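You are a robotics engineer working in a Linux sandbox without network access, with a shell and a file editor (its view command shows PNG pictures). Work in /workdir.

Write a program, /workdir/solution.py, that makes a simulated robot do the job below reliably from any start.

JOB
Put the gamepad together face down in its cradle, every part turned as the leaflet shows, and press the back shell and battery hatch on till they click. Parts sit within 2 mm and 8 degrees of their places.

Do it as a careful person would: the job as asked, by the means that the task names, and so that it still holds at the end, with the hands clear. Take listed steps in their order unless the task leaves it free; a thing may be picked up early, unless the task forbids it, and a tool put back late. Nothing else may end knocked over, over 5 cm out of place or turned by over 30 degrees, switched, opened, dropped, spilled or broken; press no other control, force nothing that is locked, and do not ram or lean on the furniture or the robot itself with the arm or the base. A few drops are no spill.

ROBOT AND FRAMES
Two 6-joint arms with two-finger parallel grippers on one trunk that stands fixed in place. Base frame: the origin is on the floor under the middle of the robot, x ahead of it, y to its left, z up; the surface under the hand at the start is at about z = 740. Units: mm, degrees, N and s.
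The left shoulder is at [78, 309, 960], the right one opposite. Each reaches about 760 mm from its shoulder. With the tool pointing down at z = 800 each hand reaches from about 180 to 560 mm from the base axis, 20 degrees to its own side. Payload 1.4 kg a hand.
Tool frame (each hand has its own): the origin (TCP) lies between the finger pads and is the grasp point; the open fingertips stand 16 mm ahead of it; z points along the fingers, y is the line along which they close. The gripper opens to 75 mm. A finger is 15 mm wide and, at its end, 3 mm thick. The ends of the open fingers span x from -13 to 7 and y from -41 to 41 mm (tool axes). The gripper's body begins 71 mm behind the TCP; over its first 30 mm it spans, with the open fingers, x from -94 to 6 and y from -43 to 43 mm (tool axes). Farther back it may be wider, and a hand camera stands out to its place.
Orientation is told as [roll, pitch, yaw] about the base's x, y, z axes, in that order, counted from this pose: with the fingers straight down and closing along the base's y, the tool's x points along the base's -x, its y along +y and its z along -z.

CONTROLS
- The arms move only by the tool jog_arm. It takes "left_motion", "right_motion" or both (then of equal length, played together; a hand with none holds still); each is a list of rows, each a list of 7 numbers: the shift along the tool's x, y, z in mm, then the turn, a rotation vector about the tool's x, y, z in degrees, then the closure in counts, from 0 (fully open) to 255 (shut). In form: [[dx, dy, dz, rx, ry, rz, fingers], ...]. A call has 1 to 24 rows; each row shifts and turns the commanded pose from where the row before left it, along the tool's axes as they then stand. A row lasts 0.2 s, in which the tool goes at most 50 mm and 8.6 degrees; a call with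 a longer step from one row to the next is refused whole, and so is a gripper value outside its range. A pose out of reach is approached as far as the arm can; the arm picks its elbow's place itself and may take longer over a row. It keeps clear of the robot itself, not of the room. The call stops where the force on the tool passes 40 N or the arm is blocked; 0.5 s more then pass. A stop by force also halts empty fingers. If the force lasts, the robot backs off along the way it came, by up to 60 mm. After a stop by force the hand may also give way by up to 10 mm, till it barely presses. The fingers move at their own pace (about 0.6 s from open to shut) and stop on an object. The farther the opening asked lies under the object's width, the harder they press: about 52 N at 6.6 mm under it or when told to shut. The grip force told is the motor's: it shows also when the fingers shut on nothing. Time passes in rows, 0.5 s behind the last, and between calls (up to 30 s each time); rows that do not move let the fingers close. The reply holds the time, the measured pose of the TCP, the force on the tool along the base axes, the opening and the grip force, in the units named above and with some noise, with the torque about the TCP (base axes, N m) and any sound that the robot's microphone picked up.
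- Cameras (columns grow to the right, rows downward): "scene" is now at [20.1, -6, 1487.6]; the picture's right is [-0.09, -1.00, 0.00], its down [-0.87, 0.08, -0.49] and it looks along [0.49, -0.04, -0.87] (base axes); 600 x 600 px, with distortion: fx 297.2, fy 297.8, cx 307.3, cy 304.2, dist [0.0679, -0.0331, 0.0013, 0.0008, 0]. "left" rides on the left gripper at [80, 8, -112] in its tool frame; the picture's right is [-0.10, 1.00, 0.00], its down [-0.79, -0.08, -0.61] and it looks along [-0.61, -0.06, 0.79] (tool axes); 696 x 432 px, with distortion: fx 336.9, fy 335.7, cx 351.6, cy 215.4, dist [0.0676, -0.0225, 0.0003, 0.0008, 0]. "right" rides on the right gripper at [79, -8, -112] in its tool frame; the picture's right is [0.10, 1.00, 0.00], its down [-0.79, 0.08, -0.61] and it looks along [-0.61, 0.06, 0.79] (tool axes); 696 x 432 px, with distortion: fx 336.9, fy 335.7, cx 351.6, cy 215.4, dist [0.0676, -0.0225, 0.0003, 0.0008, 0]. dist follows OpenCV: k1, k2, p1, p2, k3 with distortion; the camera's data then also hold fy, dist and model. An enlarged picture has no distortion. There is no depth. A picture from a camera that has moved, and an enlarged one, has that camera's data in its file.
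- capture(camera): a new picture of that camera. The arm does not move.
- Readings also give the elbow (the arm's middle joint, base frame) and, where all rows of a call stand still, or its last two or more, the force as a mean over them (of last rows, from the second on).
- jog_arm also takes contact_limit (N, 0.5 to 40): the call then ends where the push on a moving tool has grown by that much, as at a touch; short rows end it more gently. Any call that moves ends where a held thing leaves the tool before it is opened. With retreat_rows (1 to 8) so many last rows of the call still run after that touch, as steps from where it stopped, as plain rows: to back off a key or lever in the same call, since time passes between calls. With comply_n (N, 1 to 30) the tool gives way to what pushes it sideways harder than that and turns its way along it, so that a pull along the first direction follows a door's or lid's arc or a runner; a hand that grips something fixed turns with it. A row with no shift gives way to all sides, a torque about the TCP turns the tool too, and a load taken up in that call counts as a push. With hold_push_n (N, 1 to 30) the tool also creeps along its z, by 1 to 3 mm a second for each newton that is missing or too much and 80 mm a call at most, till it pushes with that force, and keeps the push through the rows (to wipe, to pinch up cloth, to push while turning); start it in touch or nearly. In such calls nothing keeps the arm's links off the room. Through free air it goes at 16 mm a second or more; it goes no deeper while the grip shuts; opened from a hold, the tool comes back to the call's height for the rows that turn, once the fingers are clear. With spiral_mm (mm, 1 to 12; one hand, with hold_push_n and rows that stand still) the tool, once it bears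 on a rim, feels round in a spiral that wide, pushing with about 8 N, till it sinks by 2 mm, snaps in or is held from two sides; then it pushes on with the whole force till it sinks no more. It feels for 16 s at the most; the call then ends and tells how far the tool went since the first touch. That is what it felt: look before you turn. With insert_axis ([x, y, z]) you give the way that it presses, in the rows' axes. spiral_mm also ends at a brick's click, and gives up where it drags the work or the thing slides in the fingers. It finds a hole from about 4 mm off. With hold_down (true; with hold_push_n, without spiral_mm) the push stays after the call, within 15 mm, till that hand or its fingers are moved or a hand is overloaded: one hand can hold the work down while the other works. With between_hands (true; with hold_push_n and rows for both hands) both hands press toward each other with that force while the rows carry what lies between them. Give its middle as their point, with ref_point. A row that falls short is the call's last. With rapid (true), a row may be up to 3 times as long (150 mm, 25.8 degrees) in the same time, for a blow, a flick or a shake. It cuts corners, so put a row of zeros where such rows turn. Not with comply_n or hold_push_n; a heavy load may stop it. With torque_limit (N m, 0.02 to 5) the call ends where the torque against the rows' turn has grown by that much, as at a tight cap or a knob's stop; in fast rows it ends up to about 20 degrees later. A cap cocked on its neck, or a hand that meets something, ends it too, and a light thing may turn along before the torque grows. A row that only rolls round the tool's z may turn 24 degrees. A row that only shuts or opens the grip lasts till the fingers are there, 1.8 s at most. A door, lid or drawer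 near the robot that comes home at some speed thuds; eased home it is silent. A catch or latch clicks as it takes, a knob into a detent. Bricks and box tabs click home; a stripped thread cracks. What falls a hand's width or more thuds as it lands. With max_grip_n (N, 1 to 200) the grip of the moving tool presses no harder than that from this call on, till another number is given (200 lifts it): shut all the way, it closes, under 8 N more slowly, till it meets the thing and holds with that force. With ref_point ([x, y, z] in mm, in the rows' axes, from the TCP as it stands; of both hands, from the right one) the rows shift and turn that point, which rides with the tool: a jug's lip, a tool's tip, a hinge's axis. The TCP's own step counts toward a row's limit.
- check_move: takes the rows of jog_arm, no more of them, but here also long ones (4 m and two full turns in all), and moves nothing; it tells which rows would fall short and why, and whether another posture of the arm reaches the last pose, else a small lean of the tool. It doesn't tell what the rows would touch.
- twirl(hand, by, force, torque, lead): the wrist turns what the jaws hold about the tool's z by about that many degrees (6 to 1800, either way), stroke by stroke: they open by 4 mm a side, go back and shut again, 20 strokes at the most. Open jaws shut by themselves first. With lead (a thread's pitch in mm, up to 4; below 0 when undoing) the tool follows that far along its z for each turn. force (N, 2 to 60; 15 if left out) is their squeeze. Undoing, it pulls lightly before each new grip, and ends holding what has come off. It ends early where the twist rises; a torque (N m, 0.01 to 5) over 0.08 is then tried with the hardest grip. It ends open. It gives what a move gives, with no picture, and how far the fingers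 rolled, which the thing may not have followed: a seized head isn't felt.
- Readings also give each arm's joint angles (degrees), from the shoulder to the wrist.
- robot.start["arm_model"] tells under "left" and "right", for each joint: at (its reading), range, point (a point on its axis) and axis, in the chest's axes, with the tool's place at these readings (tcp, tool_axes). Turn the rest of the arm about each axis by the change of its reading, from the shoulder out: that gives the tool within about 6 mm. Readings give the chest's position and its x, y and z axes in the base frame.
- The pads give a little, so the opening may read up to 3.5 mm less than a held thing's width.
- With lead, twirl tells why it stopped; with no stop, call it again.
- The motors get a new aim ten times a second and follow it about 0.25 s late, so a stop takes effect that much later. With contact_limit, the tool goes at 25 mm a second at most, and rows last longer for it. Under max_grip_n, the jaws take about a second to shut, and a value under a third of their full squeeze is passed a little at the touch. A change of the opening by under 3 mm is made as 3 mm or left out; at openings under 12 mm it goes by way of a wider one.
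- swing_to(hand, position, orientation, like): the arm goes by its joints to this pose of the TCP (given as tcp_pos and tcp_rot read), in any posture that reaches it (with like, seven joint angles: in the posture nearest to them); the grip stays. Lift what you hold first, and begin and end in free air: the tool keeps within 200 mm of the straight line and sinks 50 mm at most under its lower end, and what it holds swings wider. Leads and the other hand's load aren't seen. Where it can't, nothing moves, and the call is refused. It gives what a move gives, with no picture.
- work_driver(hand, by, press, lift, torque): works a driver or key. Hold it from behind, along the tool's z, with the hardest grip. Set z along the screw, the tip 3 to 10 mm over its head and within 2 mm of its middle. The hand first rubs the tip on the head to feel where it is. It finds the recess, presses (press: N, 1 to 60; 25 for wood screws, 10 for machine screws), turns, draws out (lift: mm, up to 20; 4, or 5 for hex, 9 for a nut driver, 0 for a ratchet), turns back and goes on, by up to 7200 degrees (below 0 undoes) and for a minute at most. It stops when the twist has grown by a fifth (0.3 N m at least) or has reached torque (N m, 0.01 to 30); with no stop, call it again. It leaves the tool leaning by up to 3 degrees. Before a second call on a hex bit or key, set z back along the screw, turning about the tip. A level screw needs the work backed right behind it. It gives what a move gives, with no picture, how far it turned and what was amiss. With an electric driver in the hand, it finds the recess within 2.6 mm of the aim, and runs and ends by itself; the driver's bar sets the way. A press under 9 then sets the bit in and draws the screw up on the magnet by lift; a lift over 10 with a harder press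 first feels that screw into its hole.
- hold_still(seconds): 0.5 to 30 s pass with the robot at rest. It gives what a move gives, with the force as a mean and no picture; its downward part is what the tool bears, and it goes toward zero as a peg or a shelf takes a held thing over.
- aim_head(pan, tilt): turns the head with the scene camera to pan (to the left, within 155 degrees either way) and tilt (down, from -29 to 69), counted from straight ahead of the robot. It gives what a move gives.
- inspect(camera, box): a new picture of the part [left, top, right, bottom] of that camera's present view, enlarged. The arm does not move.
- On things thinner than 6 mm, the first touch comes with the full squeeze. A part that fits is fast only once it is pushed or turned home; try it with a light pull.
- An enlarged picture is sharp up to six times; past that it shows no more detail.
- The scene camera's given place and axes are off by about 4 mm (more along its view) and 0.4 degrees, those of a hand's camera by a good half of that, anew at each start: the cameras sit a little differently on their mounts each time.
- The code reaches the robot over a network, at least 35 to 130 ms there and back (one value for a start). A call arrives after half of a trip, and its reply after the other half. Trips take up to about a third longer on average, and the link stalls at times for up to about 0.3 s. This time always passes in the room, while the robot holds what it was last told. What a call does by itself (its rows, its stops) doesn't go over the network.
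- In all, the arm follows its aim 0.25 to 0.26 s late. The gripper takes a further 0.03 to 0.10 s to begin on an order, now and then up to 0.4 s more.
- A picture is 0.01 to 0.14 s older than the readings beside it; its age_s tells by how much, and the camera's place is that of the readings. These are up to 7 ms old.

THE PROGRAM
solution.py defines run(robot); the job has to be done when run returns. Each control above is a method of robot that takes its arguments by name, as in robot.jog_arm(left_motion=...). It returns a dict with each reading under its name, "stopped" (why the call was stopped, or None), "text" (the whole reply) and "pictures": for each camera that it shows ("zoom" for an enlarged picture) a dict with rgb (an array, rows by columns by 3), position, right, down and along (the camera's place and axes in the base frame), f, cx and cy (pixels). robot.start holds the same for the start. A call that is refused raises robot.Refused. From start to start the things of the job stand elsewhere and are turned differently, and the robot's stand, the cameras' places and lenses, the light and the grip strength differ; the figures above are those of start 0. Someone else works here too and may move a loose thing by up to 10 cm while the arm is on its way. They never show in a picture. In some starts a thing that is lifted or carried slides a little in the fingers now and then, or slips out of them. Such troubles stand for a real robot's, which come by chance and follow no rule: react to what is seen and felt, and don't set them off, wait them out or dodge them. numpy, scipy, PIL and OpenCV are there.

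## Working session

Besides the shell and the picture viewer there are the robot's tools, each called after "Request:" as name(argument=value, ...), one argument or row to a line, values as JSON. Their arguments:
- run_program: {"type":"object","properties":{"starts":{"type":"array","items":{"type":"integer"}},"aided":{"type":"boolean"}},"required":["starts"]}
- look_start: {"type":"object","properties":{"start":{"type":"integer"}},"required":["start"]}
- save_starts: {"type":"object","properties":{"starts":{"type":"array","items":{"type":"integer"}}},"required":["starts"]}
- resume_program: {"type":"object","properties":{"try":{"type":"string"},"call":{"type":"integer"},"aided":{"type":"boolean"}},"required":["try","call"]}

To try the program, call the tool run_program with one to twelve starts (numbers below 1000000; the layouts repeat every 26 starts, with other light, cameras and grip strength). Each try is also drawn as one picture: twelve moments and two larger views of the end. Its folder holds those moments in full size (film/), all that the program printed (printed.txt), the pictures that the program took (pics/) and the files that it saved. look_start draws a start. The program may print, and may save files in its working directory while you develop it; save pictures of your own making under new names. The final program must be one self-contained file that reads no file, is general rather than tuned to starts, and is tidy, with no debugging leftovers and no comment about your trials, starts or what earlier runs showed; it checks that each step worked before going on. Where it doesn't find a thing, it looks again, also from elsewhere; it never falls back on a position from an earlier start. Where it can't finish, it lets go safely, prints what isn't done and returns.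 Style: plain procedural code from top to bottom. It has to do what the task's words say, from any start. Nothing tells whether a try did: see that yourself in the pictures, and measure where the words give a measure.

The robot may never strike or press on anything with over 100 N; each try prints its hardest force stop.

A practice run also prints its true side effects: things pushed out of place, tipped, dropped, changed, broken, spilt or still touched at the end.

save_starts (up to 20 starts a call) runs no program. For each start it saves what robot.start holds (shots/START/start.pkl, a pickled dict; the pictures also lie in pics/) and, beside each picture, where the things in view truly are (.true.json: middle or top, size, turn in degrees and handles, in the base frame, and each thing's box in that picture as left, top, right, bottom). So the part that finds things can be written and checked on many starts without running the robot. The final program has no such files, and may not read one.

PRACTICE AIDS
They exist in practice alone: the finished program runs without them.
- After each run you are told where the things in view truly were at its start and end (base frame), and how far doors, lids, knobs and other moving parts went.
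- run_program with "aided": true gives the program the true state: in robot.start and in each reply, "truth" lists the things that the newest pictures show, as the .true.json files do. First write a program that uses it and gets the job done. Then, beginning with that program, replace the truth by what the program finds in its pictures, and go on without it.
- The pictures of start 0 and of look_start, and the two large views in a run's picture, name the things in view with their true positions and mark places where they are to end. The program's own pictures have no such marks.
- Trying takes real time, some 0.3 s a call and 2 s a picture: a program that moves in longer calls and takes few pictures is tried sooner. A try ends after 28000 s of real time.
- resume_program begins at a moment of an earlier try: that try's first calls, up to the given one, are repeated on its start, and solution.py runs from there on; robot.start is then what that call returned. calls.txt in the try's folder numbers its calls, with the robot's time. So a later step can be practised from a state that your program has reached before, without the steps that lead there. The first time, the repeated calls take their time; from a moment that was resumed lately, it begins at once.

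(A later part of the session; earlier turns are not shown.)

```bash
cd /workdir; cat src/c_shapes.py src/d1_hand.py src/d2_shell.py src/e_parts.py
```

```text
# ---------------------------------------------------------------- shape models

def level(outline, z):
    return np.c_[outline, np.full(len(outline), float(z))]


def circle(x, y, radius, count=32):
    angles = np.arange(count) * 2 * np.pi / count
    return np.c_[x + radius * np.cos(angles), y + radius * np.sin(angles)]


def rectangle(x, y, length, width, radius=0):
    arc = np.linspace(0, np.pi / 2, 5 if radius else 1)
    corners = [np.c_[x + i * (length / 2 - radius) + radius * np.cos(arc + k * np.pi / 2),
                     y + j * (width / 2 - radius) + radius * np.sin(arc + k * np.pi / 2)]
               for k, (i, j) in enumerate(((1, 1), (-1, 1), (-1, -1), (1, -1)))]
    return np.vstack(corners)


def cross(x, y, reach, half):
    arm = np.array([(half, -half), (reach, -half), (reach, half)])
    return np.vstack([arm @ spin(2, 90 * k)[:2, :2].T for k in range(4)]) + [x, y]


def inset(outline, distance):
    along = np.roll(outline, -1, 0) - outline
    normal = along[:, ::-1] * [-1, 1] / norm(along)[:, None]
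    mitre = normal + np.roll(normal, 1, 0)
    return outline + distance * mitre / (mitre * normal).sum(1)[:, None]


def solid(points, colour=None, drawn=True):
    """A convex piece. An edge is: its ends, its two faces' normals, whether it is a crease (0.5 for
    a bevel, which looks like one from afar), and how deep it lies in a hole."""
    points = np.asarray(points, float)
    hull, edges = ConvexHull(points), []
    for i, (corners, neighbours) in enumerate(zip(hull.simplices, hull.neighbors)):
        for k, j in enumerate(neighbours):
            a, b = hull.equations[i, :3], hull.equations[j, :3]
            if drawn and i < j and a @ b < 0.99999:
                ends = points[[corners[k - 1], corners[k - 2]]]
                near = hull.equations[(hull.equations[:, :3] @ ends.T + hull.equations[:, 3:]).min(1) > -0.65, :3]
                across = near[abs(near @ (ends[1] - ends[0])) < 0.05 * norm(ends[1] - ends[0])]
                edges.append(np.r_[ends.ravel(), a, b, max(a @ b < 0.6, 0.5 * ((across @ across.T).min() < 0.3)), 0])
    unique = np.unique(hull.equations.round(3), axis=0, return_index=True)[1]
    return dict(points=points[hull.vertices], planes=hull.equations[unique], edges=np.reshape(edges, (-1, 14)),
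                faces=points[hull.simplices], normals=hull.equations[:, :3], colour=colour)


def prism(outline, bottom, top, colour=None, drawn=True):
    return solid(np.vstack([level(outline, bottom), level(outline, top)]), colour, drawn)


def lathe(x, y, profile, count=32):
    return np.vstack([level(circle(x, y, radius, count), z) for radius, z in profile])


def block(centre, size, radius=0):
    """The corners of a box, with its edges rounded by radius."""
    steps = np.radians([0, 30, 60, 90] if radius > 1 else [0, 45, 90] if radius else [0])
    arc = [(np.cos(a) * np.cos(b), np.sin(a) * np.cos(b), np.sin(b)) for a in steps for b in steps]
    signs = np.array(list(itertools.product((1, -1), repeat=3)))
    return ((np.array(size) / 2 - radius + radius * np.array(arc)) * signs[:, None]).reshape(-1, 3) + centre


def loft(rings):
    """The edges of a body that is given by its outlines from the bottom to the top."""
    rings = np.array(rings)
    ahead = np.roll(rings, -1, 1)
    normals = np.cross(ahead[:-1] - rings[:-1], rings[1:] - rings[:-1])
    up = np.tile([0., 0, 1], (1, rings.shape[1], 1))
    normals = np.vstack([-up, normals / norm(normals)[..., None], up])
    level_edges = np.dstack([rings, ahead, normals[:-1], normals[1:]])
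    rising_edges = np.dstack([rings[:-1], rings[1:], normals[1:-1], np.roll(normals[1:-1], 1, 1)])
    edges = np.vstack([level_edges, rising_edges]).reshape(-1, 12)
    return np.c_[edges, (edges[:, 6:9] * edges[:, 9:]).sum(1) < 0.6, np.zeros(len(edges))]


def line(points, normal=(0, 0, 1), closed=True, sunk=0):
    """Edges drawn on a face."""
    edges = np.c_[points, np.roll(points, -1, 0), np.tile(np.r_[normal, normal, 1, sunk], (len(points), 1))]
    return edges if closed else edges[:-1]


def ring(x, y, radius, z, up=1):
    return line(level(circle(x, y, radius, 16), z), (0, 0, up))


def surface(piece, spacing):
    """Points spread over a convex piece, with their normals."""
    points, normals = [], []
    for (a, b, c), normal in zip(piece['faces'], piece['normals']):
        count = int(1.5 * max(norm(a - b), norm(b - c), norm(c - a)) / spacing) + 1
        i, j = np.triu_indices(count + 1)
        points.append(a + np.outer(i, b - a) / count + np.outer(j - i, c - a) / count)
        normals.append(np.tile(normal, (len(i), 1)))
    points, normals = np.vstack([piece['points']] + points), np.vstack([0 * piece['points']] + normals)
    kept = np.unique(np.c_[points / spacing, 0.7 * normals[:, 2]].round(), axis=0, return_index=True)[1]
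    return points[kept], normals[kept]


def shape(solids, lines=(), holes=()):
    points = np.vstack([s['points'] for s in solids])
    return dict(solids=solids, points=points, edges=np.vstack([s['edges'] for s in solids] + list(lines)),
                holes=[np.float32(hole) for hole in holes], planes=np.vstack([s['planes'] for s in solids]),
                first=np.cumsum([0] + [len(s['planes']) for s in solids[:-1]]), radius=norm(points).max())


def hidden(model, points, eye, shrink=0.12):
    """Which points the model hides from the eye."""
    planes = np.float32(model['planes'])
    a = np.float32(points) @ planes[:, :3].T + planes[:, 3] + np.float32(shrink)
    b = planes[:, :3] @ np.float32(eye) + planes[:, 3] + np.float32(shrink)
    crossing = a / (a - b + np.float32(1e-9))
    enters = np.maximum.reduceat(np.where(a > 0, np.where(b > 0, 2, crossing), 0), model['first'], axis=1)
    leaves = np.minimum.reduceat(np.where((a <= 0) & (b > 0), crossing, 1), model['first'], axis=1)
    return (enters < leaves).any(1)


def finger(side):
    """A finger's pieces in the tool's frame, with its inner face at y = 0."""
    tip = [(7, 0, 15.55), (7, 2.17, 16), (7, 2.98, 14.94), (-4.1, 0, 15.55), (-4.1, 2.17, 16), (-5.1, 2.98, 14.94)]
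    knee = [(7, 0, -11.9), (7, 7.71, -11.9), (-28.35, 0, -11.9), (-28.35, 4, -11.9)]
    root = [(7, 0, -45.3), (7, 21.5, -45.3), (-70, 0, -45.3), (-70, 6, -45.3)]
    heel = [(7, 0, -66), (7, 30, -66), (-94, 0, -66), (-94, 8, -66)]
    return [np.array(piece) * [1, side, 1] for piece in (tip + knee, knee + root, root + heel)]


@functools.lru_cache(maxsize=500)
def gripper(opening):
    fingers = [solid(piece + [0, side * opening / 2, 0]) for side in (1, -1) for piece in finger(side)]
    model = shape(fingers + [prism(rectangle(-44, 0, 102, 90), -130, -64)])
    heights = model['edges'][:, [2, 5]]
    upright = (np.ptp(heights, axis=1) > 0.1) & (heights.min(1) > -46)
    model['edges'] = model['edges'][upright | (heights.min(1) > 14)]
    model['edges'][:, 12] = 0
    return model


def hand_points():
    """Points on the hand for clearance checks: close together on the fingertips, farther apart on the
    rest. The fourth column tells which way a point goes as the fingers open."""
    tips, rest = [], []
    for side in (1, -1):
        pieces = [solid(piece) for piece in finger(side)]
        fine, coarse = surface(pieces[0], 2.2)[0], np.vstack([surface(piece, 11)[0] for piece in pieces])
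        tips.append(np.insert(fine[fine[:, 2] > -6], 3, side, axis=1))
        rest.append(np.insert(coarse[coarse[:, 2] < -10], 3, side, axis=1))
    camera = carry(frame(spin(1, -37.6), (87, 0, -121)), block((0, 0, 0), (24, 40, 24)))
    for piece, spacing in ((block((-44, 0, -80), (102, 90, 30)), 25), (block((-44, 0, -150), (60, 60, 110)), 40),
                           (block((40, 0, -120), (80, 24, 10)), 16), (camera, 14)):
        rest.append(np.insert(surface(solid(piece), spacing)[0], 3, 0, axis=1))
    return np.float32(np.vstack(tips)), np.float32(np.vstack(rest))


TIP_POINTS, BODY_POINTS = hand_points()
PINCH, SIGHT = np.array([2, 0, 12.5]), np.array([-0.53, 0, 0.848])


# The front shell's frame: x toward the shoulder buttons, y to the left, z up from its inner face.
HALF_OUTLINE = np.array([
    (32.1, 26), (32, 45), (31.9, 56), (29.8, 64), (27.4, 67.9), (23.4, 72.6), (18.4, 75.5), (10.7, 78.1), (2, 79.8),
    (-12, 81.3), (-24, 82.4), (-33, 82.9), (-42, 82.7), (-54, 81.5), (-60.6, 79.5), (-67.1, 75.3), (-69.8, 71.3),
    (-71.4, 64.5), (-71.1, 60), (-68.3, 53.4), (-64.5, 49.5), (-57, 45.5), (-50, 42.2), (-41, 38.2), (-37, 35),
    (-34.1, 29.9), (-33.1, 22.5)])
OUTLINE = np.vstack([HALF_OUTLINE, HALF_OUTLINE[::-1] * [1, -1]])
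BUTTON_HOLES = [(13, 46), (0, 59), (0, 33), (-13, 46)]
PINS = [(15, 61, 1.6, 12), (-15, 31, 1.6, 12), (10, 16, 1.6, 12), (27.5, 41, 1.6, 10), (-24.5, 30, 2, 18.4)]


def front_shell(walls=True):
    holes = [circle(x, y, 5.45) for x, y in BUTTON_HOLES + [(9, 0)]]
    holes += [rectangle(-6, 11, 5.5, 12.55), rectangle(-6, -11, 5.5, 12.55), cross(0, -46, 13.26, 4.58)]
    lines = [line(level(hole, 0)) for hole in holes] + [line(level(hole, -3), sunk=3) for hole in holes]
    lines += [line(level(circle(x, y, radius), 0)) for x, y in BUTTON_HOLES for radius in (6.77, 7.54)]
    solids, lip, inner = [], inset(OUTLINE, 2.43), inset(OUTLINE, 3.95)
    for i in range(len(OUTLINE)):
        k = [i, (i + 1) % len(OUTLINE)]
        if OUTLINE[k, 0].min() > 31 and OUTLINE[k, 1].prod() > 0:
            continue
        solids += [prism(np.vstack([OUTLINE[k], inner[k]]), -3, 9, drawn=False),
                   prism(np.vstack([lip[k], inner[k]]), 8, 11.45, drawn=False)]
        if walls:
            rims = ((OUTLINE, 9), (lip, 9), (lip, 11.45), (inner, 11.45), (inner, 0))
            lines += [line(level(rim[k], z), closed=False) for rim, z in rims]
    for side in (1, -1):
        for x, y, radius, height in PINS:
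            profile = [(radius, -0.5), (radius, height - 2), (0.6, height)]
            solids.append(solid(lathe(x, side * y, profile, 12), drawn=walls))
        a, b = rectangle(-43, side * 63, 18.7, 18.7), rectangle(-43, side * 63, 21.6, 21.6)
        solids += [prism(np.vstack([a[[i, i - 1]], b[[i, i - 1]]]), -0.5, 4, drawn=False) for i in range(4)]
        lines += [line(level(rim, z)) for rim, z in ((a, 0), (b, 0), (b, 4))]
    model = shape(solids, lines, holes)
    model['edges'] = model['edges'][model['edges'][:, [2, 5]].max(1) != -0.5]
    return model


SHELL, SHELL_HOLES = front_shell(), front_shell(walls=False)


# ---------------------------------------------------------------- the parts

# Each part's frame has the front shell's axes when the part is in its place.
COLOURS = dict(mat=(70, 110, 95), yellow=(200, 173, 38), green=(52, 110, 55), red=(156, 50, 45), purple=(90, 62, 123),
               white=(195, 197, 180), grey=(118, 123, 121), black=(52, 55, 53), pink=(180, 134, 144),
               blue=(130, 168, 190), slate=(52, 55, 57), board=(30, 73, 48), navy=(36, 46, 70), gold=(110, 88, 30),
               ochre=(160, 133, 32), label=(86, 88, 84))
BAY, BACK_TOP = -2, 12.4


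def button(colour):
    return shape([solid(lathe(0, 0, [(3.47, -7.05), (5.2, -5), (5.2, 1)]), colour),
                  solid(lathe(0, 0, [(6.6, 0), (6.6, 6.45), (6.05, 7)]), colour)])


def menu_button():
    return shape([solid(block((0, 0, -1.55), (4.9, 11.9, 9.1), 1.28), 'grey'),
                  solid(block((0, 0, 3.4), (8.95, 14.97, 6.8), 0.7), 'grey')])


def direction_pad(disc_drawn=True):
    arms = [solid(block((0, 0, -2), size, 1.29), 'black') for size in ((25.8, 8.65, 10), (8.65, 25.8, 10))]
    return shape(arms + [solid(lathe(0, 0, [(15.47, 0), (15.47, 6.4), (14.85, 7)]), 'black', disc_drawn)])


def shoulder_button():
    return shape([prism(rectangle(-2, 0, 8.04, 26, 0.87), -6.48, 6.48, 'black'),
                  solid(block((3.9, 0, 0), (3.8, 25.7, 12.7), 1.6), 'black')],
                 [ring(-3, 0, 2.04, 6.48), ring(-3, 0, 2.04, -6.48, -1)])


def contact_pad(outline, colour, holes, dots, radius):
    return shape([prism(outline, -2.5, 2.5, colour)], [ring(x, y, radius, 2.5) for x, y in dots] +
                 [ring(x, y, 2.11, 2.5 * up, up) for x, y in holes for up in (1, -1)])


def motor():
    weight, disc = block((-13, 0, 2), (6.07, 12.4, 6.07), 3.03), lathe(0, 0, [(5.55, 8), (5.55, 9.66)], 16)
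    return shape([solid(block((0, 0, 0), (18.04, 18.04, 15.95), 2.93), 'black'), solid(weight, 'gold'),
                  solid(disc @ spin(1, 90).T), prism(rectangle(0, 0, 12.04, 12.04), 7, 8, 'label')])


def circuit_board():
    board = prism(rectangle(0, 0, 50, 128, 3.3), -1.6, 0, 'board')
    board['edges'] = board['edges'][board['edges'][:, [2, 5]].min(1) == 0]
    tops = ((-21.95, 0, 6, 23.8, 3.7, 'white'), (20.85, 0, 7, 17.7, 3.2, None), (0, 0, 13.9, 13.9, 1.55, 'black'),
            (3, -35, 13.95, 18, 1.9, None))
    return shape([board] + [prism(rectangle(*top[:4]), -0.5, *top[4:]) for top in tops],
                 [ring(-20.5, y, 2.38, 0) for y in (30, -30)])


def wall(length, thickness, bottom, eaves, ridge):
    """The corners of a gabled wall that runs along y."""
    profile = [(side * x, z) for side in (1, -1) for x, z in ((thickness / 2, bottom), (thickness / 2, eaves), (0.1, ridge))]
    return np.array([(x, end * length / 2, z) for x, z in profile for end in (1, -1)])


def back_shell():
    rings = [level(inset(OUTLINE, step), z) for step, z in ((0.15, 0), (0.15, 9.2), (1, 11.2), (2.3, BACK_TOP))]
    x, y = OUTLINE.T
    solids = [solid(np.vstack([r[some] for r in rings]), 'slate', drawn=False)
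              for some in (x > -33.5, (y > 37) & (x < 5), (y < -37) & (x < 5))]
    solids.append(solid(carry(at(BAY), wall(51.2, 2.7, BACK_TOP, 19, 19.6))))
    lines = [loft(rings)]
    for side in (1, -1):
        solids += [solid(carry(at(BAY + side * 17.6), wall(53, 2.1, BACK_TOP, 19.4, 20.5))),
                   solid(carry(at(BAY, side * 26.6, 0, 90), wall(37.3, 2.1, BACK_TOP, 19.4, 20.5)))]
        lines += [line(level(cross(BAY + side * 8.9, -side * 18.35, 3.62, 0.97), BACK_TOP + 0.15)),
                  line(level(rectangle(BAY + side * 8.9, side * 18.35, 1.94, 7.24), BACK_TOP + 0.15))]
    return shape(solids, lines)


def cell():
    profiles = (([(6.3, -24.46), (7.08, -23.7), (7.08, 9.44)], 'navy'), ([(2.7, 23), (2.7, 25.25)], None),
                ([(7.08, 9.44), (7.08, 23.7), (6.3, 24.46)], 'ochre'))
    return shape([solid(lathe(0, 0, profile) @ spin(0, -90).T, colour) for profile, colour in profiles])


def hatch():
    body = np.vstack([level(rectangle(0, 0, 41.9 - bevel, 59.9 - bevel), z) for bevel, z in ((0, -8.4), (0, 7.95), (0.9, 8.4))])
    return shape([solid(body, 'slate')], [line(level(rectangle(0, y, 20, 1.36), 8.6)) for y in (-6, -2, 2, 6)])


def turns(axis, count):
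    return spin(axis, np.arange(count) * 360 / count)


def grip(centre, axes, width, slack=2.5, cost=0):
    """Ways to pinch a part: where, along which axis, how wide it is there, how much higher the pinch
    may lie, and how unwelcome it is."""
    return [np.r_[centre, axis, width, slack, cost] for axis in axes]


def kind(model, colour, grips, symmetries, rests, entry, drop, lever, force=12, proud=0, crown=None):
    """entry: height over its place at which the part meets its guides; drop: from how high it may be
    let go; lever: distance of the guides from its middle; rests: the axes on which it can stand."""
    grips = np.array(grips)
    closing = grips[:, 3:6]
    across = np.cross(closing, [0.36, 0.48, 0.8])
    across = np.where(abs(closing[:, 2:]) < 0.5, np.cross(closing, [0, 0, 1]), across)
    across /= norm(across)[:, None]
    R = np.stack([across, closing, np.cross(across, closing)], -1)[:, None] @ turns(1, 72)
    standing = dict(zip(('+z', '-z', '+y', '-y', '+x', '-x'), [*spin(0, [0, 180, 90, -90]), *spin(1, [-90, 90])]))
    lies = {}
    for lie in np.vstack([turns(2, 24) @ standing[up] for up in rests.split()]):
        lies.setdefault(min(tuple(same.round(2).ravel()) for same in lie @ symmetries), lie)
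    spacing = max(2, model['radius'] / 9)
    skin = [(*surface(piece, spacing), piece['colour']) for piece in model['solids']]
    grasps = frame(R, grips[:, None, :3] - R @ PINCH).reshape(-1, 4, 4)
    weights = np.array([10, 10, 10, 1])
    tree = cKDTree((grasps * weights).reshape(-1, 16))
    twins = np.array([tree.query((S @ grasps * weights).reshape(-1, 16))[1] for S in frame(symmetries)])
    width, slack, cost = np.repeat(grips[:, 6:], 72, axis=0).T
    return dict(model=model, colour=colour, grasps=grasps, twins=twins, width=width, slack=slack, cost=cost,
                symmetries=frame(symmetries), lies=np.array(list(lies.values())), entry=entry, drop=drop, lever=lever,
                force=force, proud=proud, crown=crown, skin=np.vstack([s[0] for s in skin]), normals=np.vstack([s[1] for s in skin]),
                tints=np.vstack([np.tile(COLOURS.get(s[2], (0, 0, 0)), (len(s[0]), 1)) for s in skin]))


def catalogue():
    x, y, z = ([axis, -axis] for axis in np.eye(3))
    round_, one, all_ways = turns(2, 24)[:, 0], turns(2, 1), '+z -z +y -y +x -x'
    corners, dots = list(itertools.product((15, -15), repeat=2)), [(13, 0), (-13, 0), (0, 13), (0, -13)]
    large = contact_pad(rectangle(0, 0, 40, 40, 7), 'pink', corners, dots, 3.2)
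    small = contact_pad(rectangle(0, 0, 29, 42, 4), 'blue', [(8.5, 16), (8.5, -16)],
                        [(7.5, 0), (-7.5, 11), (-7.5, -11)], 2.8)
    board_grips = sum((grip((0, k, 0.3), x, 50, 1, abs(k) / 20) for k in (0, 20, -20)), [])
    kinds = {
        'back shell': kind(back_shell(), 'slate', grip((BAY, 0, 17), x, 37.3, 1.5) + grip((BAY, 0, 17), y, 55.3, 1.5),
                           one, '+z', 3, 0, 70, 30, 2, (BAY - 8.9, 0, BACK_TOP)),
        'circuit board': kind(circuit_board(), 'board', board_grips + grip((-22, 0, 3), y, 23.8, 2, 1.5),
                              one, '+z', 6.5, 2, 35, 20),
        'hatch': kind(hatch(), 'slate', grip((0, 0, 3), x, 41.9, 3) + grip((0, 0, 3), y, 59.9, 3),
                      turns(2, 2), '+z', 8, 0, 30, 20, 2, (0, 0, 8.6)),
        'large pad': kind(large, 'pink', grip((0, 0, 0), x + y, 40, 2), turns(2, 4), '+z -z', 5, 1.5, 21, 8),
        'small pad': kind(small, 'blue', grip((0, 0, 0), x, 29, 2) + grip((0, 0, 0), y, 42, 2),
                          one, '+z -z', 5, 1.5, 18, 8),
        'cell': kind(cell(), 'navy', grip((0, 0, 0), turns(1, 24)[:, 0], 14.2, 1.5) + grip((0, 0.4, 0), y, 49.7, 3, 0.5),
                     turns(1, 24), '+z +y', 7.5, 4, 20),
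        'direction pad': kind(direction_pad(), 'black', grip((0, 0, 3.5), round_, 31), turns(2, 4), '+z -z', 7.1, 3, 13),
        'shoulder button': kind(shoulder_button(), 'black', grip((0, 0, 0), x, 11.8, 5) + grip((-1, 0, 0), y, 26, 5),
                                turns(0, 2), all_ways, 10, 4, 10),
        'motor': kind(motor(), 'black', grip((0, 0, 1), y, 18, 4) + grip((0, 0, 0), z, 16, 4) +
                      grip((-3.2, 0, 2), x, 25.7, 2, 3), one, '+z -z +y -y -x', 4, 1.5, 9),
        'menu button': kind(menu_button(), 'grey', grip((0, 0, 3.4), x, 9) + grip((0, 0, 3.4), y, 15),
                            turns(2, 2), all_ways, 6.1, 2.5, 6)}
    for colour in ('yellow', 'green', 'red', 'purple', 'white'):
        kinds[colour + ' button'] = kind(button(colour), colour, grip((0, 0, 3.5), round_, 13.2), turns(2, 24),
                                         '+z -z +y', 7, 3, 0)
    # The direction pad's cross shows under its disc only in a slanting view.
    pad = kinds['direction pad']
    pad['cost'] = pad['cost'] + 20 * np.maximum(abs(pad['grasps'][:, 2, :3] @ SIGHT) - 0.62, 0)
    return kinds


KINDS, CROSS = catalogue(), direction_pad(disc_drawn=False)

# The leaflet's steps: each part and its place.
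STEPS = [('yellow button', at(13, 46)), ('green button', at(0, 59)), ('red button', at(0, 33)),
         ('purple button', at(-13, 46)), ('menu button', at(-6, 11)), ('menu button', at(-6, -11)),
         ('white button', at(9, 0)), ('direction pad', at(0, -46)),
         ('shoulder button', at(30.5, 41, 6.5)), ('shoulder button', at(30.5, -41, 6.5)),
         ('large pad', at(0, 46, 9.5)), ('large pad', at(0, -46, 9.5)), ('small pad', at(1.5, 0, 9.5)),
         ('motor', at(-43, 63, 8)), ('motor', at(-43, -63, 8)), ('circuit board', at(-4, 0, 13.6)),
         ('back shell', at(0, 0, 9)),
         ('cell', at(BAY + 8.9, 0.4, 9 + BACK_TOP + 7.1, 180)), ('cell', at(BAY - 8.9, -0.4, 9 + BACK_TOP + 7.1)),
         ('hatch', at(BAY, 0, 9 + BACK_TOP + 8.4))]
```

```bash
cd /workdir; cat src/f_vision.py src/g_station.py src/h_map.py
```

```text
# ---------------------------------------------------------------- pictures and fitting

def project(view, points):
    local = (np.atleast_2d(points) - view['pose'][:3, 3]) @ view['pose'][:3, :3]
    return local[:, :2] / np.maximum(local[:, 2:], 1) * view['f'] + view['centre']


def rays(view, pixels):
    x = (np.atleast_2d(pixels) - view['centre']) / view['f']
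    return np.c_[x, np.ones(len(x))] @ view['pose'][:3, :3].T


def on_level(view, pixels, z):
    d = rays(view, pixels)
    return view['pose'][:3, 3] + d * (z - view['pose'][2, 3]) / d[:, 2:]


def snap(robot, camera, points, margin=0):
    """An enlarged picture that holds these points with a margin in mm round them."""
    lens = STATION['lens', camera]
    pose = tool_pose(camera) @ ARMS[camera]['mount'] if camera in SIDE else STATION['head']
    local = carry(inv(pose), np.atleast_2d(points))
    x = local[:, :2] / np.maximum(local[:, 2:], 20)
    pixels = x * (1 + lens['dist'][0] * np.minimum((x ** 2).sum(1), 1))[:, None] * lens['f'] + [lens['cx'], lens['cy']]
    size = lens['size']
    span = np.ptp(pixels, axis=0) + 2 * margin * lens['f'] / max(local[:, 2].mean(), 20)
    span = size * np.clip((span / size).max(), 1 / 6, 0.8)
    corner = np.clip((pixels.min(0) + pixels.max(0) - span) / 2, 0, size - span)
    picture = robot.inspect(camera=camera, box=[int(v) for v in np.r_[corner, corner + span]])['pictures']['zoom']
    view = dict(camera=camera, pose=told_camera(picture), f=picture['f'], size=size, blockers=[],
                centre=np.array([picture['cx'], picture['cy']]), rgb=np.asarray(picture['rgb']))
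    if camera in SIDE:
        arm = ARMS[camera]
        track(camera, view['pose'] @ inv(arm['told_mount']))
        view.update(q=arm['q'], pose=tool_pose(camera) @ arm['mount'], opening=arm['opening'],
                    blockers=[(gripper(arm['opening']), tool_pose(camera))])
    return view


def smooth(view):
    if 'smooth' not in view:
        view['smooth'] = cv2.GaussianBlur(np.float32(view['rgb']), (0, 0), 0.9)
    return view['smooth']


def sample(image, pixels):
    pixels = np.float32(pixels).reshape(len(pixels), -1, 2)
    return cv2.remap(image, pixels, None, cv2.INTER_LINEAR, borderMode=cv2.BORDER_REPLICATE)


def in_sight(model, T, view, points, others):
    """Which points of a model show in the picture."""
    pixels = project(view, carry(T, points))
    seen = ((pixels > 3) & (pixels < view['size'] - 4)).all(1)
    eye = view['pose'][:3, 3]
    for body, pose, shrink in [(model, T, 0.12)] + [(body, pose, -0.5) for body, pose in view['blockers'] + list(others)]:
        toward, aside = T[:3, 3] - eye, pose[:3, 3] - eye
        if seen.any() and norm(np.cross(toward / norm(toward), aside)) < 1.3 * (model['radius'] + body['radius']):
            back = inv(pose)
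            seen[seen] = ~hidden(body, carry(back @ T, points[seen]), carry(back, eye), shrink)
    return seen


def edge_points(model, T, view, others=(), gap=6, most=500):
    """Points along the model's visible edges, and the edges' directions, in the model's frame."""
    eye, edges = carry(inv(T), view['pose'][:3, 3]), model['edges']
    sight = eye - edges[:, :3]
    first, second = (sight * edges[:, 6:9]).sum(1) > 0, (sight * edges[:, 9:12]).sum(1) > 0
    edges = edges[(first != second) | (first & (edges[:, 12] > 0.7 * (view['f'] > 5 * norm(eye))))]
    a, b = project(view, carry(T, edges[:, :3])), project(view, carry(T, edges[:, 3:6]))
    inside = (np.maximum(a, b) > 0).all(1) & (np.minimum(a, b) < view['size']).all(1)
    edges, lengths = edges[inside], np.minimum(norm(a - b)[inside], 2000)
    ends = np.cumsum(lengths)
    gap = max(gap, lengths.sum() / most / 2)
    marks = np.arange(gap / 2, lengths.sum(), gap)
    k = np.searchsorted(ends, marks)
    edges, along = edges[k], edges[k, 3:6] - edges[k, :3]
    points = edges[:, 3:6] - along * ((ends[k] - marks) / lengths[k])[:, None]
    seen = in_sight(model, T, view, points, others)
    for i in np.nonzero(seen & (edges[:, 13] > 0))[0]:
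        mouth = points[i] + (eye - points[i]) * edges[i, 13] / (eye[2] - points[i, 2])
        seen[i] = any(cv2.pointPolygonTest(hole, (mouth[0], mouth[1]), True) > 0.3 for hole in model['holes'])
    return points[seen], (along / norm(along)[:, None])[seen]


def edge_normals(view, points, directions):
    pixels = project(view, points)
    along = project(view, points + 0.1 * directions) - pixels
    return pixels, along[:, ::-1] * [1, -1] / (norm(along)[:, None] + 1e-9)


def find_edges(view, pixels, normals, reach):
    """Where the picture has edges across each point's normal, and how clear they are (0 to 1)."""
    steps = np.arange(-reach - 1, reach + 2)[None, :, None] * normals[:, None]
    profile = sum(sample(smooth(view), (pixels + k * normals[:, ::-1] * [1, -1])[:, None] + steps) for k in (-2, 0, 2)) / 3
    slope = norm(profile[:, 2:] - profile[:, :-2]) / 2
    a, b, c = slope[:, :-2], slope[:, 1:-1], slope[:, 2:]
    peak = (b > a) & (b >= c)
    contrast = np.maximum(b - 0.4 * np.median(slope) - 0.2, 0) / (profile[:, 2:-2].mean(2) + 25)
    places = np.arange(1 - reach, reach) + peak * 0.5 * (a - c) / np.minimum(a - 2 * b + c, -1e-6)
    return places, peak * contrast / (contrast + 0.035)


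def belief(*spreads, axes=np.eye(3), pivot=(0, 0, 0)):
    """Information matrix from the standard deviations along three axes and of the turns about them."""
    root = np.kron(np.eye(2), axes) / spreads
    root[3:, :3] = np.radians(np.cross(pivot, root[:3, :3].T)).T
    return root @ root.T


def fit(model, T, views, prior, others=(), reaches=(10, 5, 2.5), expected=None, gap=6):
    """Refine a pose on the pictures' edges. Gives the pose, the share of the model's edges that the
    pictures bear out, and the information matrix."""
    expected = T if expected is None else expected
    for reach in reaches:
        found = []
        for view in views:
            points, directions = edge_points(model, T, view, others, gap)
            if len(points) > 5:
                pixels, normals = edge_normals(view, carry(T, points), directions @ T[:3, :3].T)
                found.append((view, points, pixels, normals, *find_edges(view, pixels, normals, int(reach) + 4)))
        if not found:
            return expected, 0, prior
        for step in (2, 2.5, 3.2, 4):
            information, pull, support = prior.copy(), -prior @ offset(T, expected), []
            for view, points, pixels, normals, places, clarity in found:
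                world = carry(T, points)
                now, R = project(view, world), view['pose'][:3, :3]
                depth = (world - view['pose'][:3, 3]) @ R[:, 2]
                slope = np.c_[normals * view['f'], -((now - view['centre']) * normals).sum(1)] @ R.T / depth[:, None]
                J = np.c_[slope, np.radians(np.cross(world - T[:3, 3], slope))]
                grain = np.hypot(0.8, 0.08 * view['f'] / depth.mean())
                spread = max(reach / step, grain)
                misses = places - ((now - pixels) * normals).sum(1)[:, None]
                weights = clarity * np.exp(-0.5 * (misses / spread) ** 2)
                best = np.arange(len(points)), weights.argmax(1)
                weight = weights[best] / (2 * spread ** 2 + (0.5 * view['f'] / depth) ** 2)
                information += J.T @ (J * weight[:, None])
                pull += J.T @ (weight * misses[best])
                support.append((clarity * np.exp(-0.5 * (misses / (1.6 * grain)) ** 2)).max(1))
            T = shifted(T, np.linalg.solve(information, pull))
    return T, np.concatenate(support).mean(), information


def edge_map(view, scale):
    """Edge direction (as a doubled angle) and clarity for each pixel of a reduced picture."""
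    if ('edges', scale) not in view:
        image = cv2.resize(np.log(smooth(view) + 25), None, fx=1 / scale, fy=1 / scale, interpolation=cv2.INTER_AREA)
        gx, gy = cv2.Sobel(image, -1, 1, 0) / 8, cv2.Sobel(image, -1, 0, 1) / 8
        xx, yy, xy = (gx * gx).sum(2), (gy * gy).sum(2), (gx * gy).sum(2)
        size = np.sqrt(xx + yy) + 1e-6
        view['edges', scale] = np.dstack([xx - yy, 2 * xy]) / (size * (size + 0.08))[..., None]
    return view['edges', scale]


def slide(model, T, view, reach, others=(), scale=2):
    """Shift a pose across the picture, by up to `reach` mm, to where its edges match best."""
    points, directions = edge_points(model, T, view, others, gap=2 * scale, most=120)
    if len(points) < 6:
        return T, 0
    eye = view['pose'][:3, 3]
    r = int(reach * view['f'] / norm(T[:3, 3] - eye) / scale) + 1
    field = cv2.copyMakeBorder(edge_map(view, scale), *[r + 2] * 4, cv2.BORDER_CONSTANT)
    pixels, normals = edge_normals(view, carry(T, points), directions @ T[:3, :3].T)
    doubled = np.c_[normals[:, 0] ** 2 - normals[:, 1] ** 2, 2 * normals[:, 0] * normals[:, 1]].astype(np.float32)
    corners = np.round((pixels + 0.5) / scale - 0.5).astype(int) + 2
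    votes = sum(field[v:v + 2 * r + 1, u:u + 2 * r + 1] @ d for (u, v), d in zip(corners, doubled)) / len(points)
    v, u = np.unravel_index(votes.argmax(), votes.shape)
    middle = pixels.mean(0)
    a, b = rays(view, [middle, middle + scale * np.array([u - r, v - r])])
    R = rotation(np.degrees(np.cross(a, b)) / norm(a) / norm(b))
    return frame(R, eye - R @ eye) @ T, votes[v, u]


# ---------------------------------------------------------------- work station and calibration

TABLE, MAT, PLATE = 740, 750, 759
STATION = {}
PARKED = {hand: inverse(hand, tool([250, 35 + 405 * side, 1000], 10 * side, 10)) for hand, side in SIDE.items()}


def easing(rows):
    """Shares of a way that begins and ends slowly, without its two ends."""
    share = np.linspace(0, 1, int(rows) + 4)[1:-1, None]
    return share ** 2 * (3 - 2 * share)


def swing(robot, hand, goal):
    """Go straight to joint angles, high over the table."""
    q = ARMS[hand]['q']
    follow(robot, hand, list(q + (goal - q) * easing(abs(goal - q).max() / 5.2)) + [goal], learn=True)


def start_cameras(robot):
    STATION['head'] = told_camera(robot.start['pictures']['scene'])
    for camera, picture in robot.start['pictures'].items():
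        STATION['lens', camera] = dict(picture, rgb=None, size=np.array(picture['rgb'].shape[1::-1]))


def find_shell(robot):
    """The front shell is the largest pale thing on the green mat."""
    view = snap(robot, 'scene', level(rectangle(450, 0, 500, 1000), MAT))
    r, g, b = np.moveaxis(smooth(view), 2, 0)
    green = cv2.morphologyEx(np.uint8((g > 1.15 * r + 2) & (b > r) & (b < 1.1 * g)), cv2.MORPH_OPEN, np.ones((3, 3)))
    outline = max(cv2.findContours(green, cv2.RETR_EXTERNAL, cv2.CHAIN_APPROX_SIMPLE)[0], key=cv2.contourArea)
    mat = cv2.fillPoly(np.zeros_like(green), [cv2.convexHull(outline)], 1) > 0
    pale = mat & (r > 0.85 * g) & (g > 1.1 * np.median(g[mat]))
    _, _, stats, centres = cv2.connectedComponentsWithStats(np.uint8(pale))
    middle = on_level(view, centres[1 + stats[1:, cv2.CC_STAT_AREA].argmax()], PLATE)[0]
    overview, view = view, snap(robot, 'scene', middle, 125)
    tries = [slide(SHELL, at(*middle, yaw) @ at(x=14), view, 20) for yaw in range(-20, 21, 4)]
    T = max(tries, key=lambda t: t[1])[0]
    T = at(*on_level(view, project(view, T[:3, 3]), PLATE)[0], rotvec(T[:3, :3])[2])
    prior = belief(5, 5, 0.01, 0.01, 0.01, 3)
    T, _, _ = fit(SHELL_HOLES, T, [view], prior, reaches=(6, 3))
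    T, support, _ = fit(SHELL, T, [view], prior, reaches=(2.5, 2))
    STATION['cradle'] = STATION['shell'] = T
    balance(overview)
    map_station()
    return support


def viewpoint(point, yaw, pitch, range_, rise=20):
    """The tool pose from which the hand's camera sees a point `rise` degrees over its axis."""
    T = tool([0, 0, 0], yaw, pitch)
    angle = np.radians(37.6 - rise)
    T[:3, 3] = point - carry(T, [80 - range_ * np.sin(angle), 0, range_ * np.cos(angle) - 112])
    return T


def locate_shell(view, guess, doubt):
    """The empty shell's pose in a picture, from a guess that may be `doubt` mm off."""
    prior = belief(doubt, doubt, doubt, *[doubt / 3] * 3)
    sight = guess[:3, 3] - view['pose'][:3, 3]
    turns = np.arange(-6, 7, 3) if doubt > 6 else [0]
    starts = [slide(SHELL, shifted(guess, np.r_[0, 0, 0, turn * sight / norm(sight)]), view, 3 * doubt) for turn in turns]
    best = guess, 0, prior
    for T, _ in sorted(starts, key=lambda s: -s[1])[:2]:
        T, _, _ = fit(SHELL_HOLES, T, [view], prior, reaches=(10, 6, 3))
        best = max(best, fit(SHELL, T, [view], prior, reaches=(4, 2.5)), key=lambda f: f[1])
    return best


def solve_correction(hand, sightings):
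    """The arm's correction that best explains where its camera saw the shell."""
    arm = ARMS[hand]

    def misfit(correction):
        errors = [weight @ offset(corrected(hand, q, correction) @ arm['mount'] @ seen, STATION['cradle'])
                  for q, seen, weight in sightings]
        return np.r_[np.ravel(errors), (correction - USUAL_CORRECTION) / CORRECTION_SPREAD]

    result = least_squares(misfit, arm['correction'], loss='soft_l1', f_scale=2, x_scale=CORRECTION_SPREAD, max_nfev=20)
    arm['correction'] = result.x
    return result.fun[:6 * len(sightings)].reshape(-1, 6)


def measure_mount(robot, hand):
    """Learn how the camera sits on the hand from a picture of the fingers. Tells whether that worked."""
    arm = ARMS[hand]
    set_fingers(robot, hand, 45, rows=3)
    view = snap(robot, hand, carry(tool_pose(hand), [0, 0, 0]), 22)
    set_fingers(robot, hand, 75)
    view.update(pose=arm['mount'], blockers=[])
    model, prior = gripper(view['opening']), belief(2.5, 2.5, 2.5, 0.2, 0.2, 0.2)
    T, _ = slide(model, at(), view, 8)
    T, support, _ = fit(model, at(*T[:3, 3]), [view], prior, reaches=(14, 8, 4, 2.5), expected=at())
    note('mount', hand, view=view, support=support, T=T)
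    if support > 0.4:
        arm['mount'] = inv(T) @ arm['mount']
    return support > 0.4


def sighting(view, T, information):
    spread = inv(information) + inv(belief(0.4, 0.4, 0.4, 0.1, 0.1, 0.1))
    return view['q'], inv(view['pose']) @ T, np.linalg.cholesky(inv(spread)).T


def calibrate(robot, hand):
    """Look at the shell from several sides to learn how the arm's readings are off."""
    arm, views, sightings, mounted = ARMS[hand], [], [], False
    middle = carry(STATION['cradle'], [-15, 0, 0])
    bearing = np.degrees(np.arctan2(middle[1] - 300 * SIDE[hand], middle[0] - 60))
    for yaw, pitch, roll, range_ in ((0, 10, 0, 260), (45, 0, 0, 240), (80, 15, 0, 220), (30, 25, -20, 230),
                                     (0, 35, 0, 250), (-30, 25, 20, 230), (-80, 15, 0, 220), (-45, 0, 0, 240),
                                     (0, 20, 0, 220)):
        for ease in np.linspace(0, 1, 11):
            T = viewpoint(middle, bearing + yaw * (1 - ease), pitch + (30 - pitch) * ease, range_, 15)
            pivot = at(*middle, bearing + yaw * (1 - ease))
            T = pivot @ frame(spin(0, roll)) @ inv(pivot) @ T
            if leeway(joints_for(hand, T)) > 6:
                break
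        else:
            continue
        swing(robot, hand, exact_joints(hand, T))
        mounted = mounted or measure_mount(robot, hand)
        view = snap(robot, hand, carry(STATION['cradle'], level(OUTLINE, 5)), 25 if len(sightings) < 2 else 5)
        T, support, information = locate_shell(view, STATION['cradle'], (12, 7, 4)[min(len(sightings), 2)])
        note('calibration', hand, view=view, items=[(SHELL, T)], support=support, off=offset(T, STATION['cradle']))
        views.append(view)
        if support > 0.4:
            sightings.append(sighting(view, T, information))
            solve_correction(hand, sightings)
    sightings = []
    for view in views:
        T = corrected(hand, view['q'], arm['correction'])
        view.update(pose=T @ arm['mount'], blockers=[(gripper(view['opening']), T)])
        T, support, information = locate_shell(view, STATION['cradle'], 2)
        note('again', hand, view=view, support=support, off=offset(T, STATION['cradle']))
        if support > 0.45:
            sightings.append(sighting(view, T, information))
    if len(sightings) < 5 or not mounted:
        raise Failure('the shell was not seen well enough to calibrate the arm')
    errors = solve_correction(hand, sightings)
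    note('calibrated', hand, correction=arm['correction'], rms=errors.std(0))
    balance(views[0])


# ---------------------------------------------------------------- height map of everything in the way

MAP_X, MAP_Y = np.arange(0, 1000), np.arange(-750, 750)
LOOSE, PLACED, MISTAKEN = [], [], []
CRADLE = shape([prism(OUTLINE, -3, 12)])
TRUNK = shape([prism(rectangle(100, 0, 130, 900), 880, 902)])


def mat_fixtures():
    """The mat with what is built onto it, in the cradle's frame: solid pieces, and the holes in them."""
    pieces = [prism(rectangle(33, 0, 299, 700), -20, -9), prism(rectangle(-38.5, 160, 110, 70, 5), -20, -1)]
    pieces += [prism(rectangle(x, 240, 19, 26, 4), -20, -0.5) for x in (-28.5, -73.5)]
    pieces += [prism(rectangle(x + i, -150 + j, 3, 7), -20, -5.5)
               for x in (-23.5, 18.5) for i in (-7, 7) for j in (-17, 17)]
    pieces += [prism(circle(x, y, 5, 12), -20, 7)
               for x, y in ((-20, 87.6), (-20, -87.6), (-78, 62), (-78, -62), (-39, 0), (37, 0))]
    plinths = ((76.5, 155, -12, 28, 28), (76.5, 225, 8, 28, 28), (141.5, 195, -8, 18, 30), (126.5, -35, 4, 36, 112))
    pieces += [solid(carry(at(x, y, -10.5, yaw), block((0, 0, 0), (a, b, 17)))) for x, y, yaw, a, b in plinths]
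    holes = [circle(x, y, 5.5, 12) for x, y in ((-78.5, 140), (-78.5, 180), (-38.5, 140), (-38.5, 180), (1.5, 180))]
    return pieces, holes + [rectangle(x, 240, 5.5, 12.5) for x in (-28.5, -73.5)]


FIXTURES = shape(mat_fixtures()[0] + [prism(rectangle(0, 0, 62, 150), -8, -0.7)])


def stamp(heights, pieces, T):
    """Raise a map to the top of convex pieces."""
    for piece in pieces:
        corners, planes = carry(T, piece['points'])[:, :2] - [MAP_X[0], MAP_Y[0]], piece['planes'] @ inv(T)
        rows, columns = (slice(max(int(a) - 1, 0), max(int(b) + 2, 0)) for a, b in zip(corners.min(0), corners.max(0)))
        planes = np.float32(planes - [0, 0, 0, 0.4] * norm(planes[:, :2])[:, None])
        x, y = np.float32(MAP_X[rows, None, None]), np.float32(MAP_Y[columns, None])
        rising = planes[:, 2] > 1e-4
        z = -(x * planes[:, 0] + y * planes[:, 1] + planes[:, 3]) / np.where(rising, planes[:, 2], np.minimum(planes[:, 2], -1e-4))
        top, bottom = z[..., rising].min(-1), z[..., ~rising].max(-1)
        heights[rows, columns] = np.maximum(heights[rows, columns], np.where(top >= bottom, top, 0))


def fill(heights, outline, T, z):
    corners = carry(T, level(outline, 0))[:, 1::-1] - [MAP_Y[0], MAP_X[0]]
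    cv2.fillPoly(heights, [np.int32(corners.round())], float(z))


def height_at(heights, points):
    rows = np.clip(points[..., 0] - (MAP_X[0] - 0.5), 0, len(MAP_X) - 1).astype(np.int32)
    columns = np.clip(points[..., 1] - (MAP_Y[0] - 0.5), 0, len(MAP_Y) - 1).astype(np.int32)
    return heights[rows, columns]


def map_station():
    """The map of what does not move: 'floor' is what a part can lie on, 'fixed' adds the rest."""
    cradle, (pieces, holes) = STATION['cradle'], mat_fixtures()
    floor = np.full((len(MAP_X), len(MAP_Y)), TABLE, np.float32)
    stamp(floor, pieces, cradle)
    for hole in holes:
        fill(floor, hole, cradle, MAT)
    fill(floor, OUTLINE, cradle, PLATE)
    fixed = floor.copy()
    stamp(fixed, SHELL['solids'], cradle)
    cables, cloth, wall = rectangle(290, 520, 400, 315), rectangle(380, -480, 270, 200), rectangle(0, -800, 2000, 400)
    for outline, z in ((cables, 756), (cloth, 810), (wall, 1500)):
        fill(fixed, outline, cradle, z)
    fixed[MAP_X < 170] = 920
    STATION.update(floor=floor, fixed=fixed)


def widened(heights, radius):
    return cv2.dilate(heights, cv2.getStructuringElement(cv2.MORPH_ELLIPSE if radius < 5 else cv2.MORPH_RECT,
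                                                         (2 * radius + 1,) * 2))


def obstacle_map(target=None, present=True):
    """All obstacles, with or without a target. The leaflet leans back behind the mat and the target."""
    heights, others = STATION['fixed'].copy(), np.zeros_like(STATION['fixed'])
    for part in PLACED:
        stamp(heights, part['kind']['model']['solids'], STATION['shell'] @ part['pose'])
    for part in LOOSE:
        if present or part is not target:
            stamp(heights if part is target else others, part['kind']['model']['solids'], part['pose'])
    foot = STATION['cradle'][0, 3] + 238
    if target:
        foot = max(foot, carry(target['pose'], target['kind']['skin'])[:, 0].max() + 8)
    leaflet = np.float32(np.minimum(TABLE + 3 * (MAP_X - foot), 1030))
    return np.maximum(np.maximum(heights, widened(others, 1)), leaflet[:, None])


def lift_needed(heights, tools, points, opening=0):
    """How far each tool pose has to rise for these points of it to be over the map."""
    tools, opening = np.float32(tools).reshape(-1, 4, 4), np.float32(opening).reshape(-1, 1)
    axes = np.concatenate([tools[:, :3, :3], tools[:, :3, 1:2] * opening[..., None] / 2], 2)[..., :points.shape[1]]
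    lifts = []
    for k in range(0, len(tools), 1000):
        world = np.float32(points) @ axes[k:k + 1000].transpose(0, 2, 1) + tools[k:k + 1000, None, :3, 3]
        lifts.append((height_at(heights, world) - world[..., 2]).max(1))
    return np.concatenate(lifts) if lifts else np.zeros(0)
```

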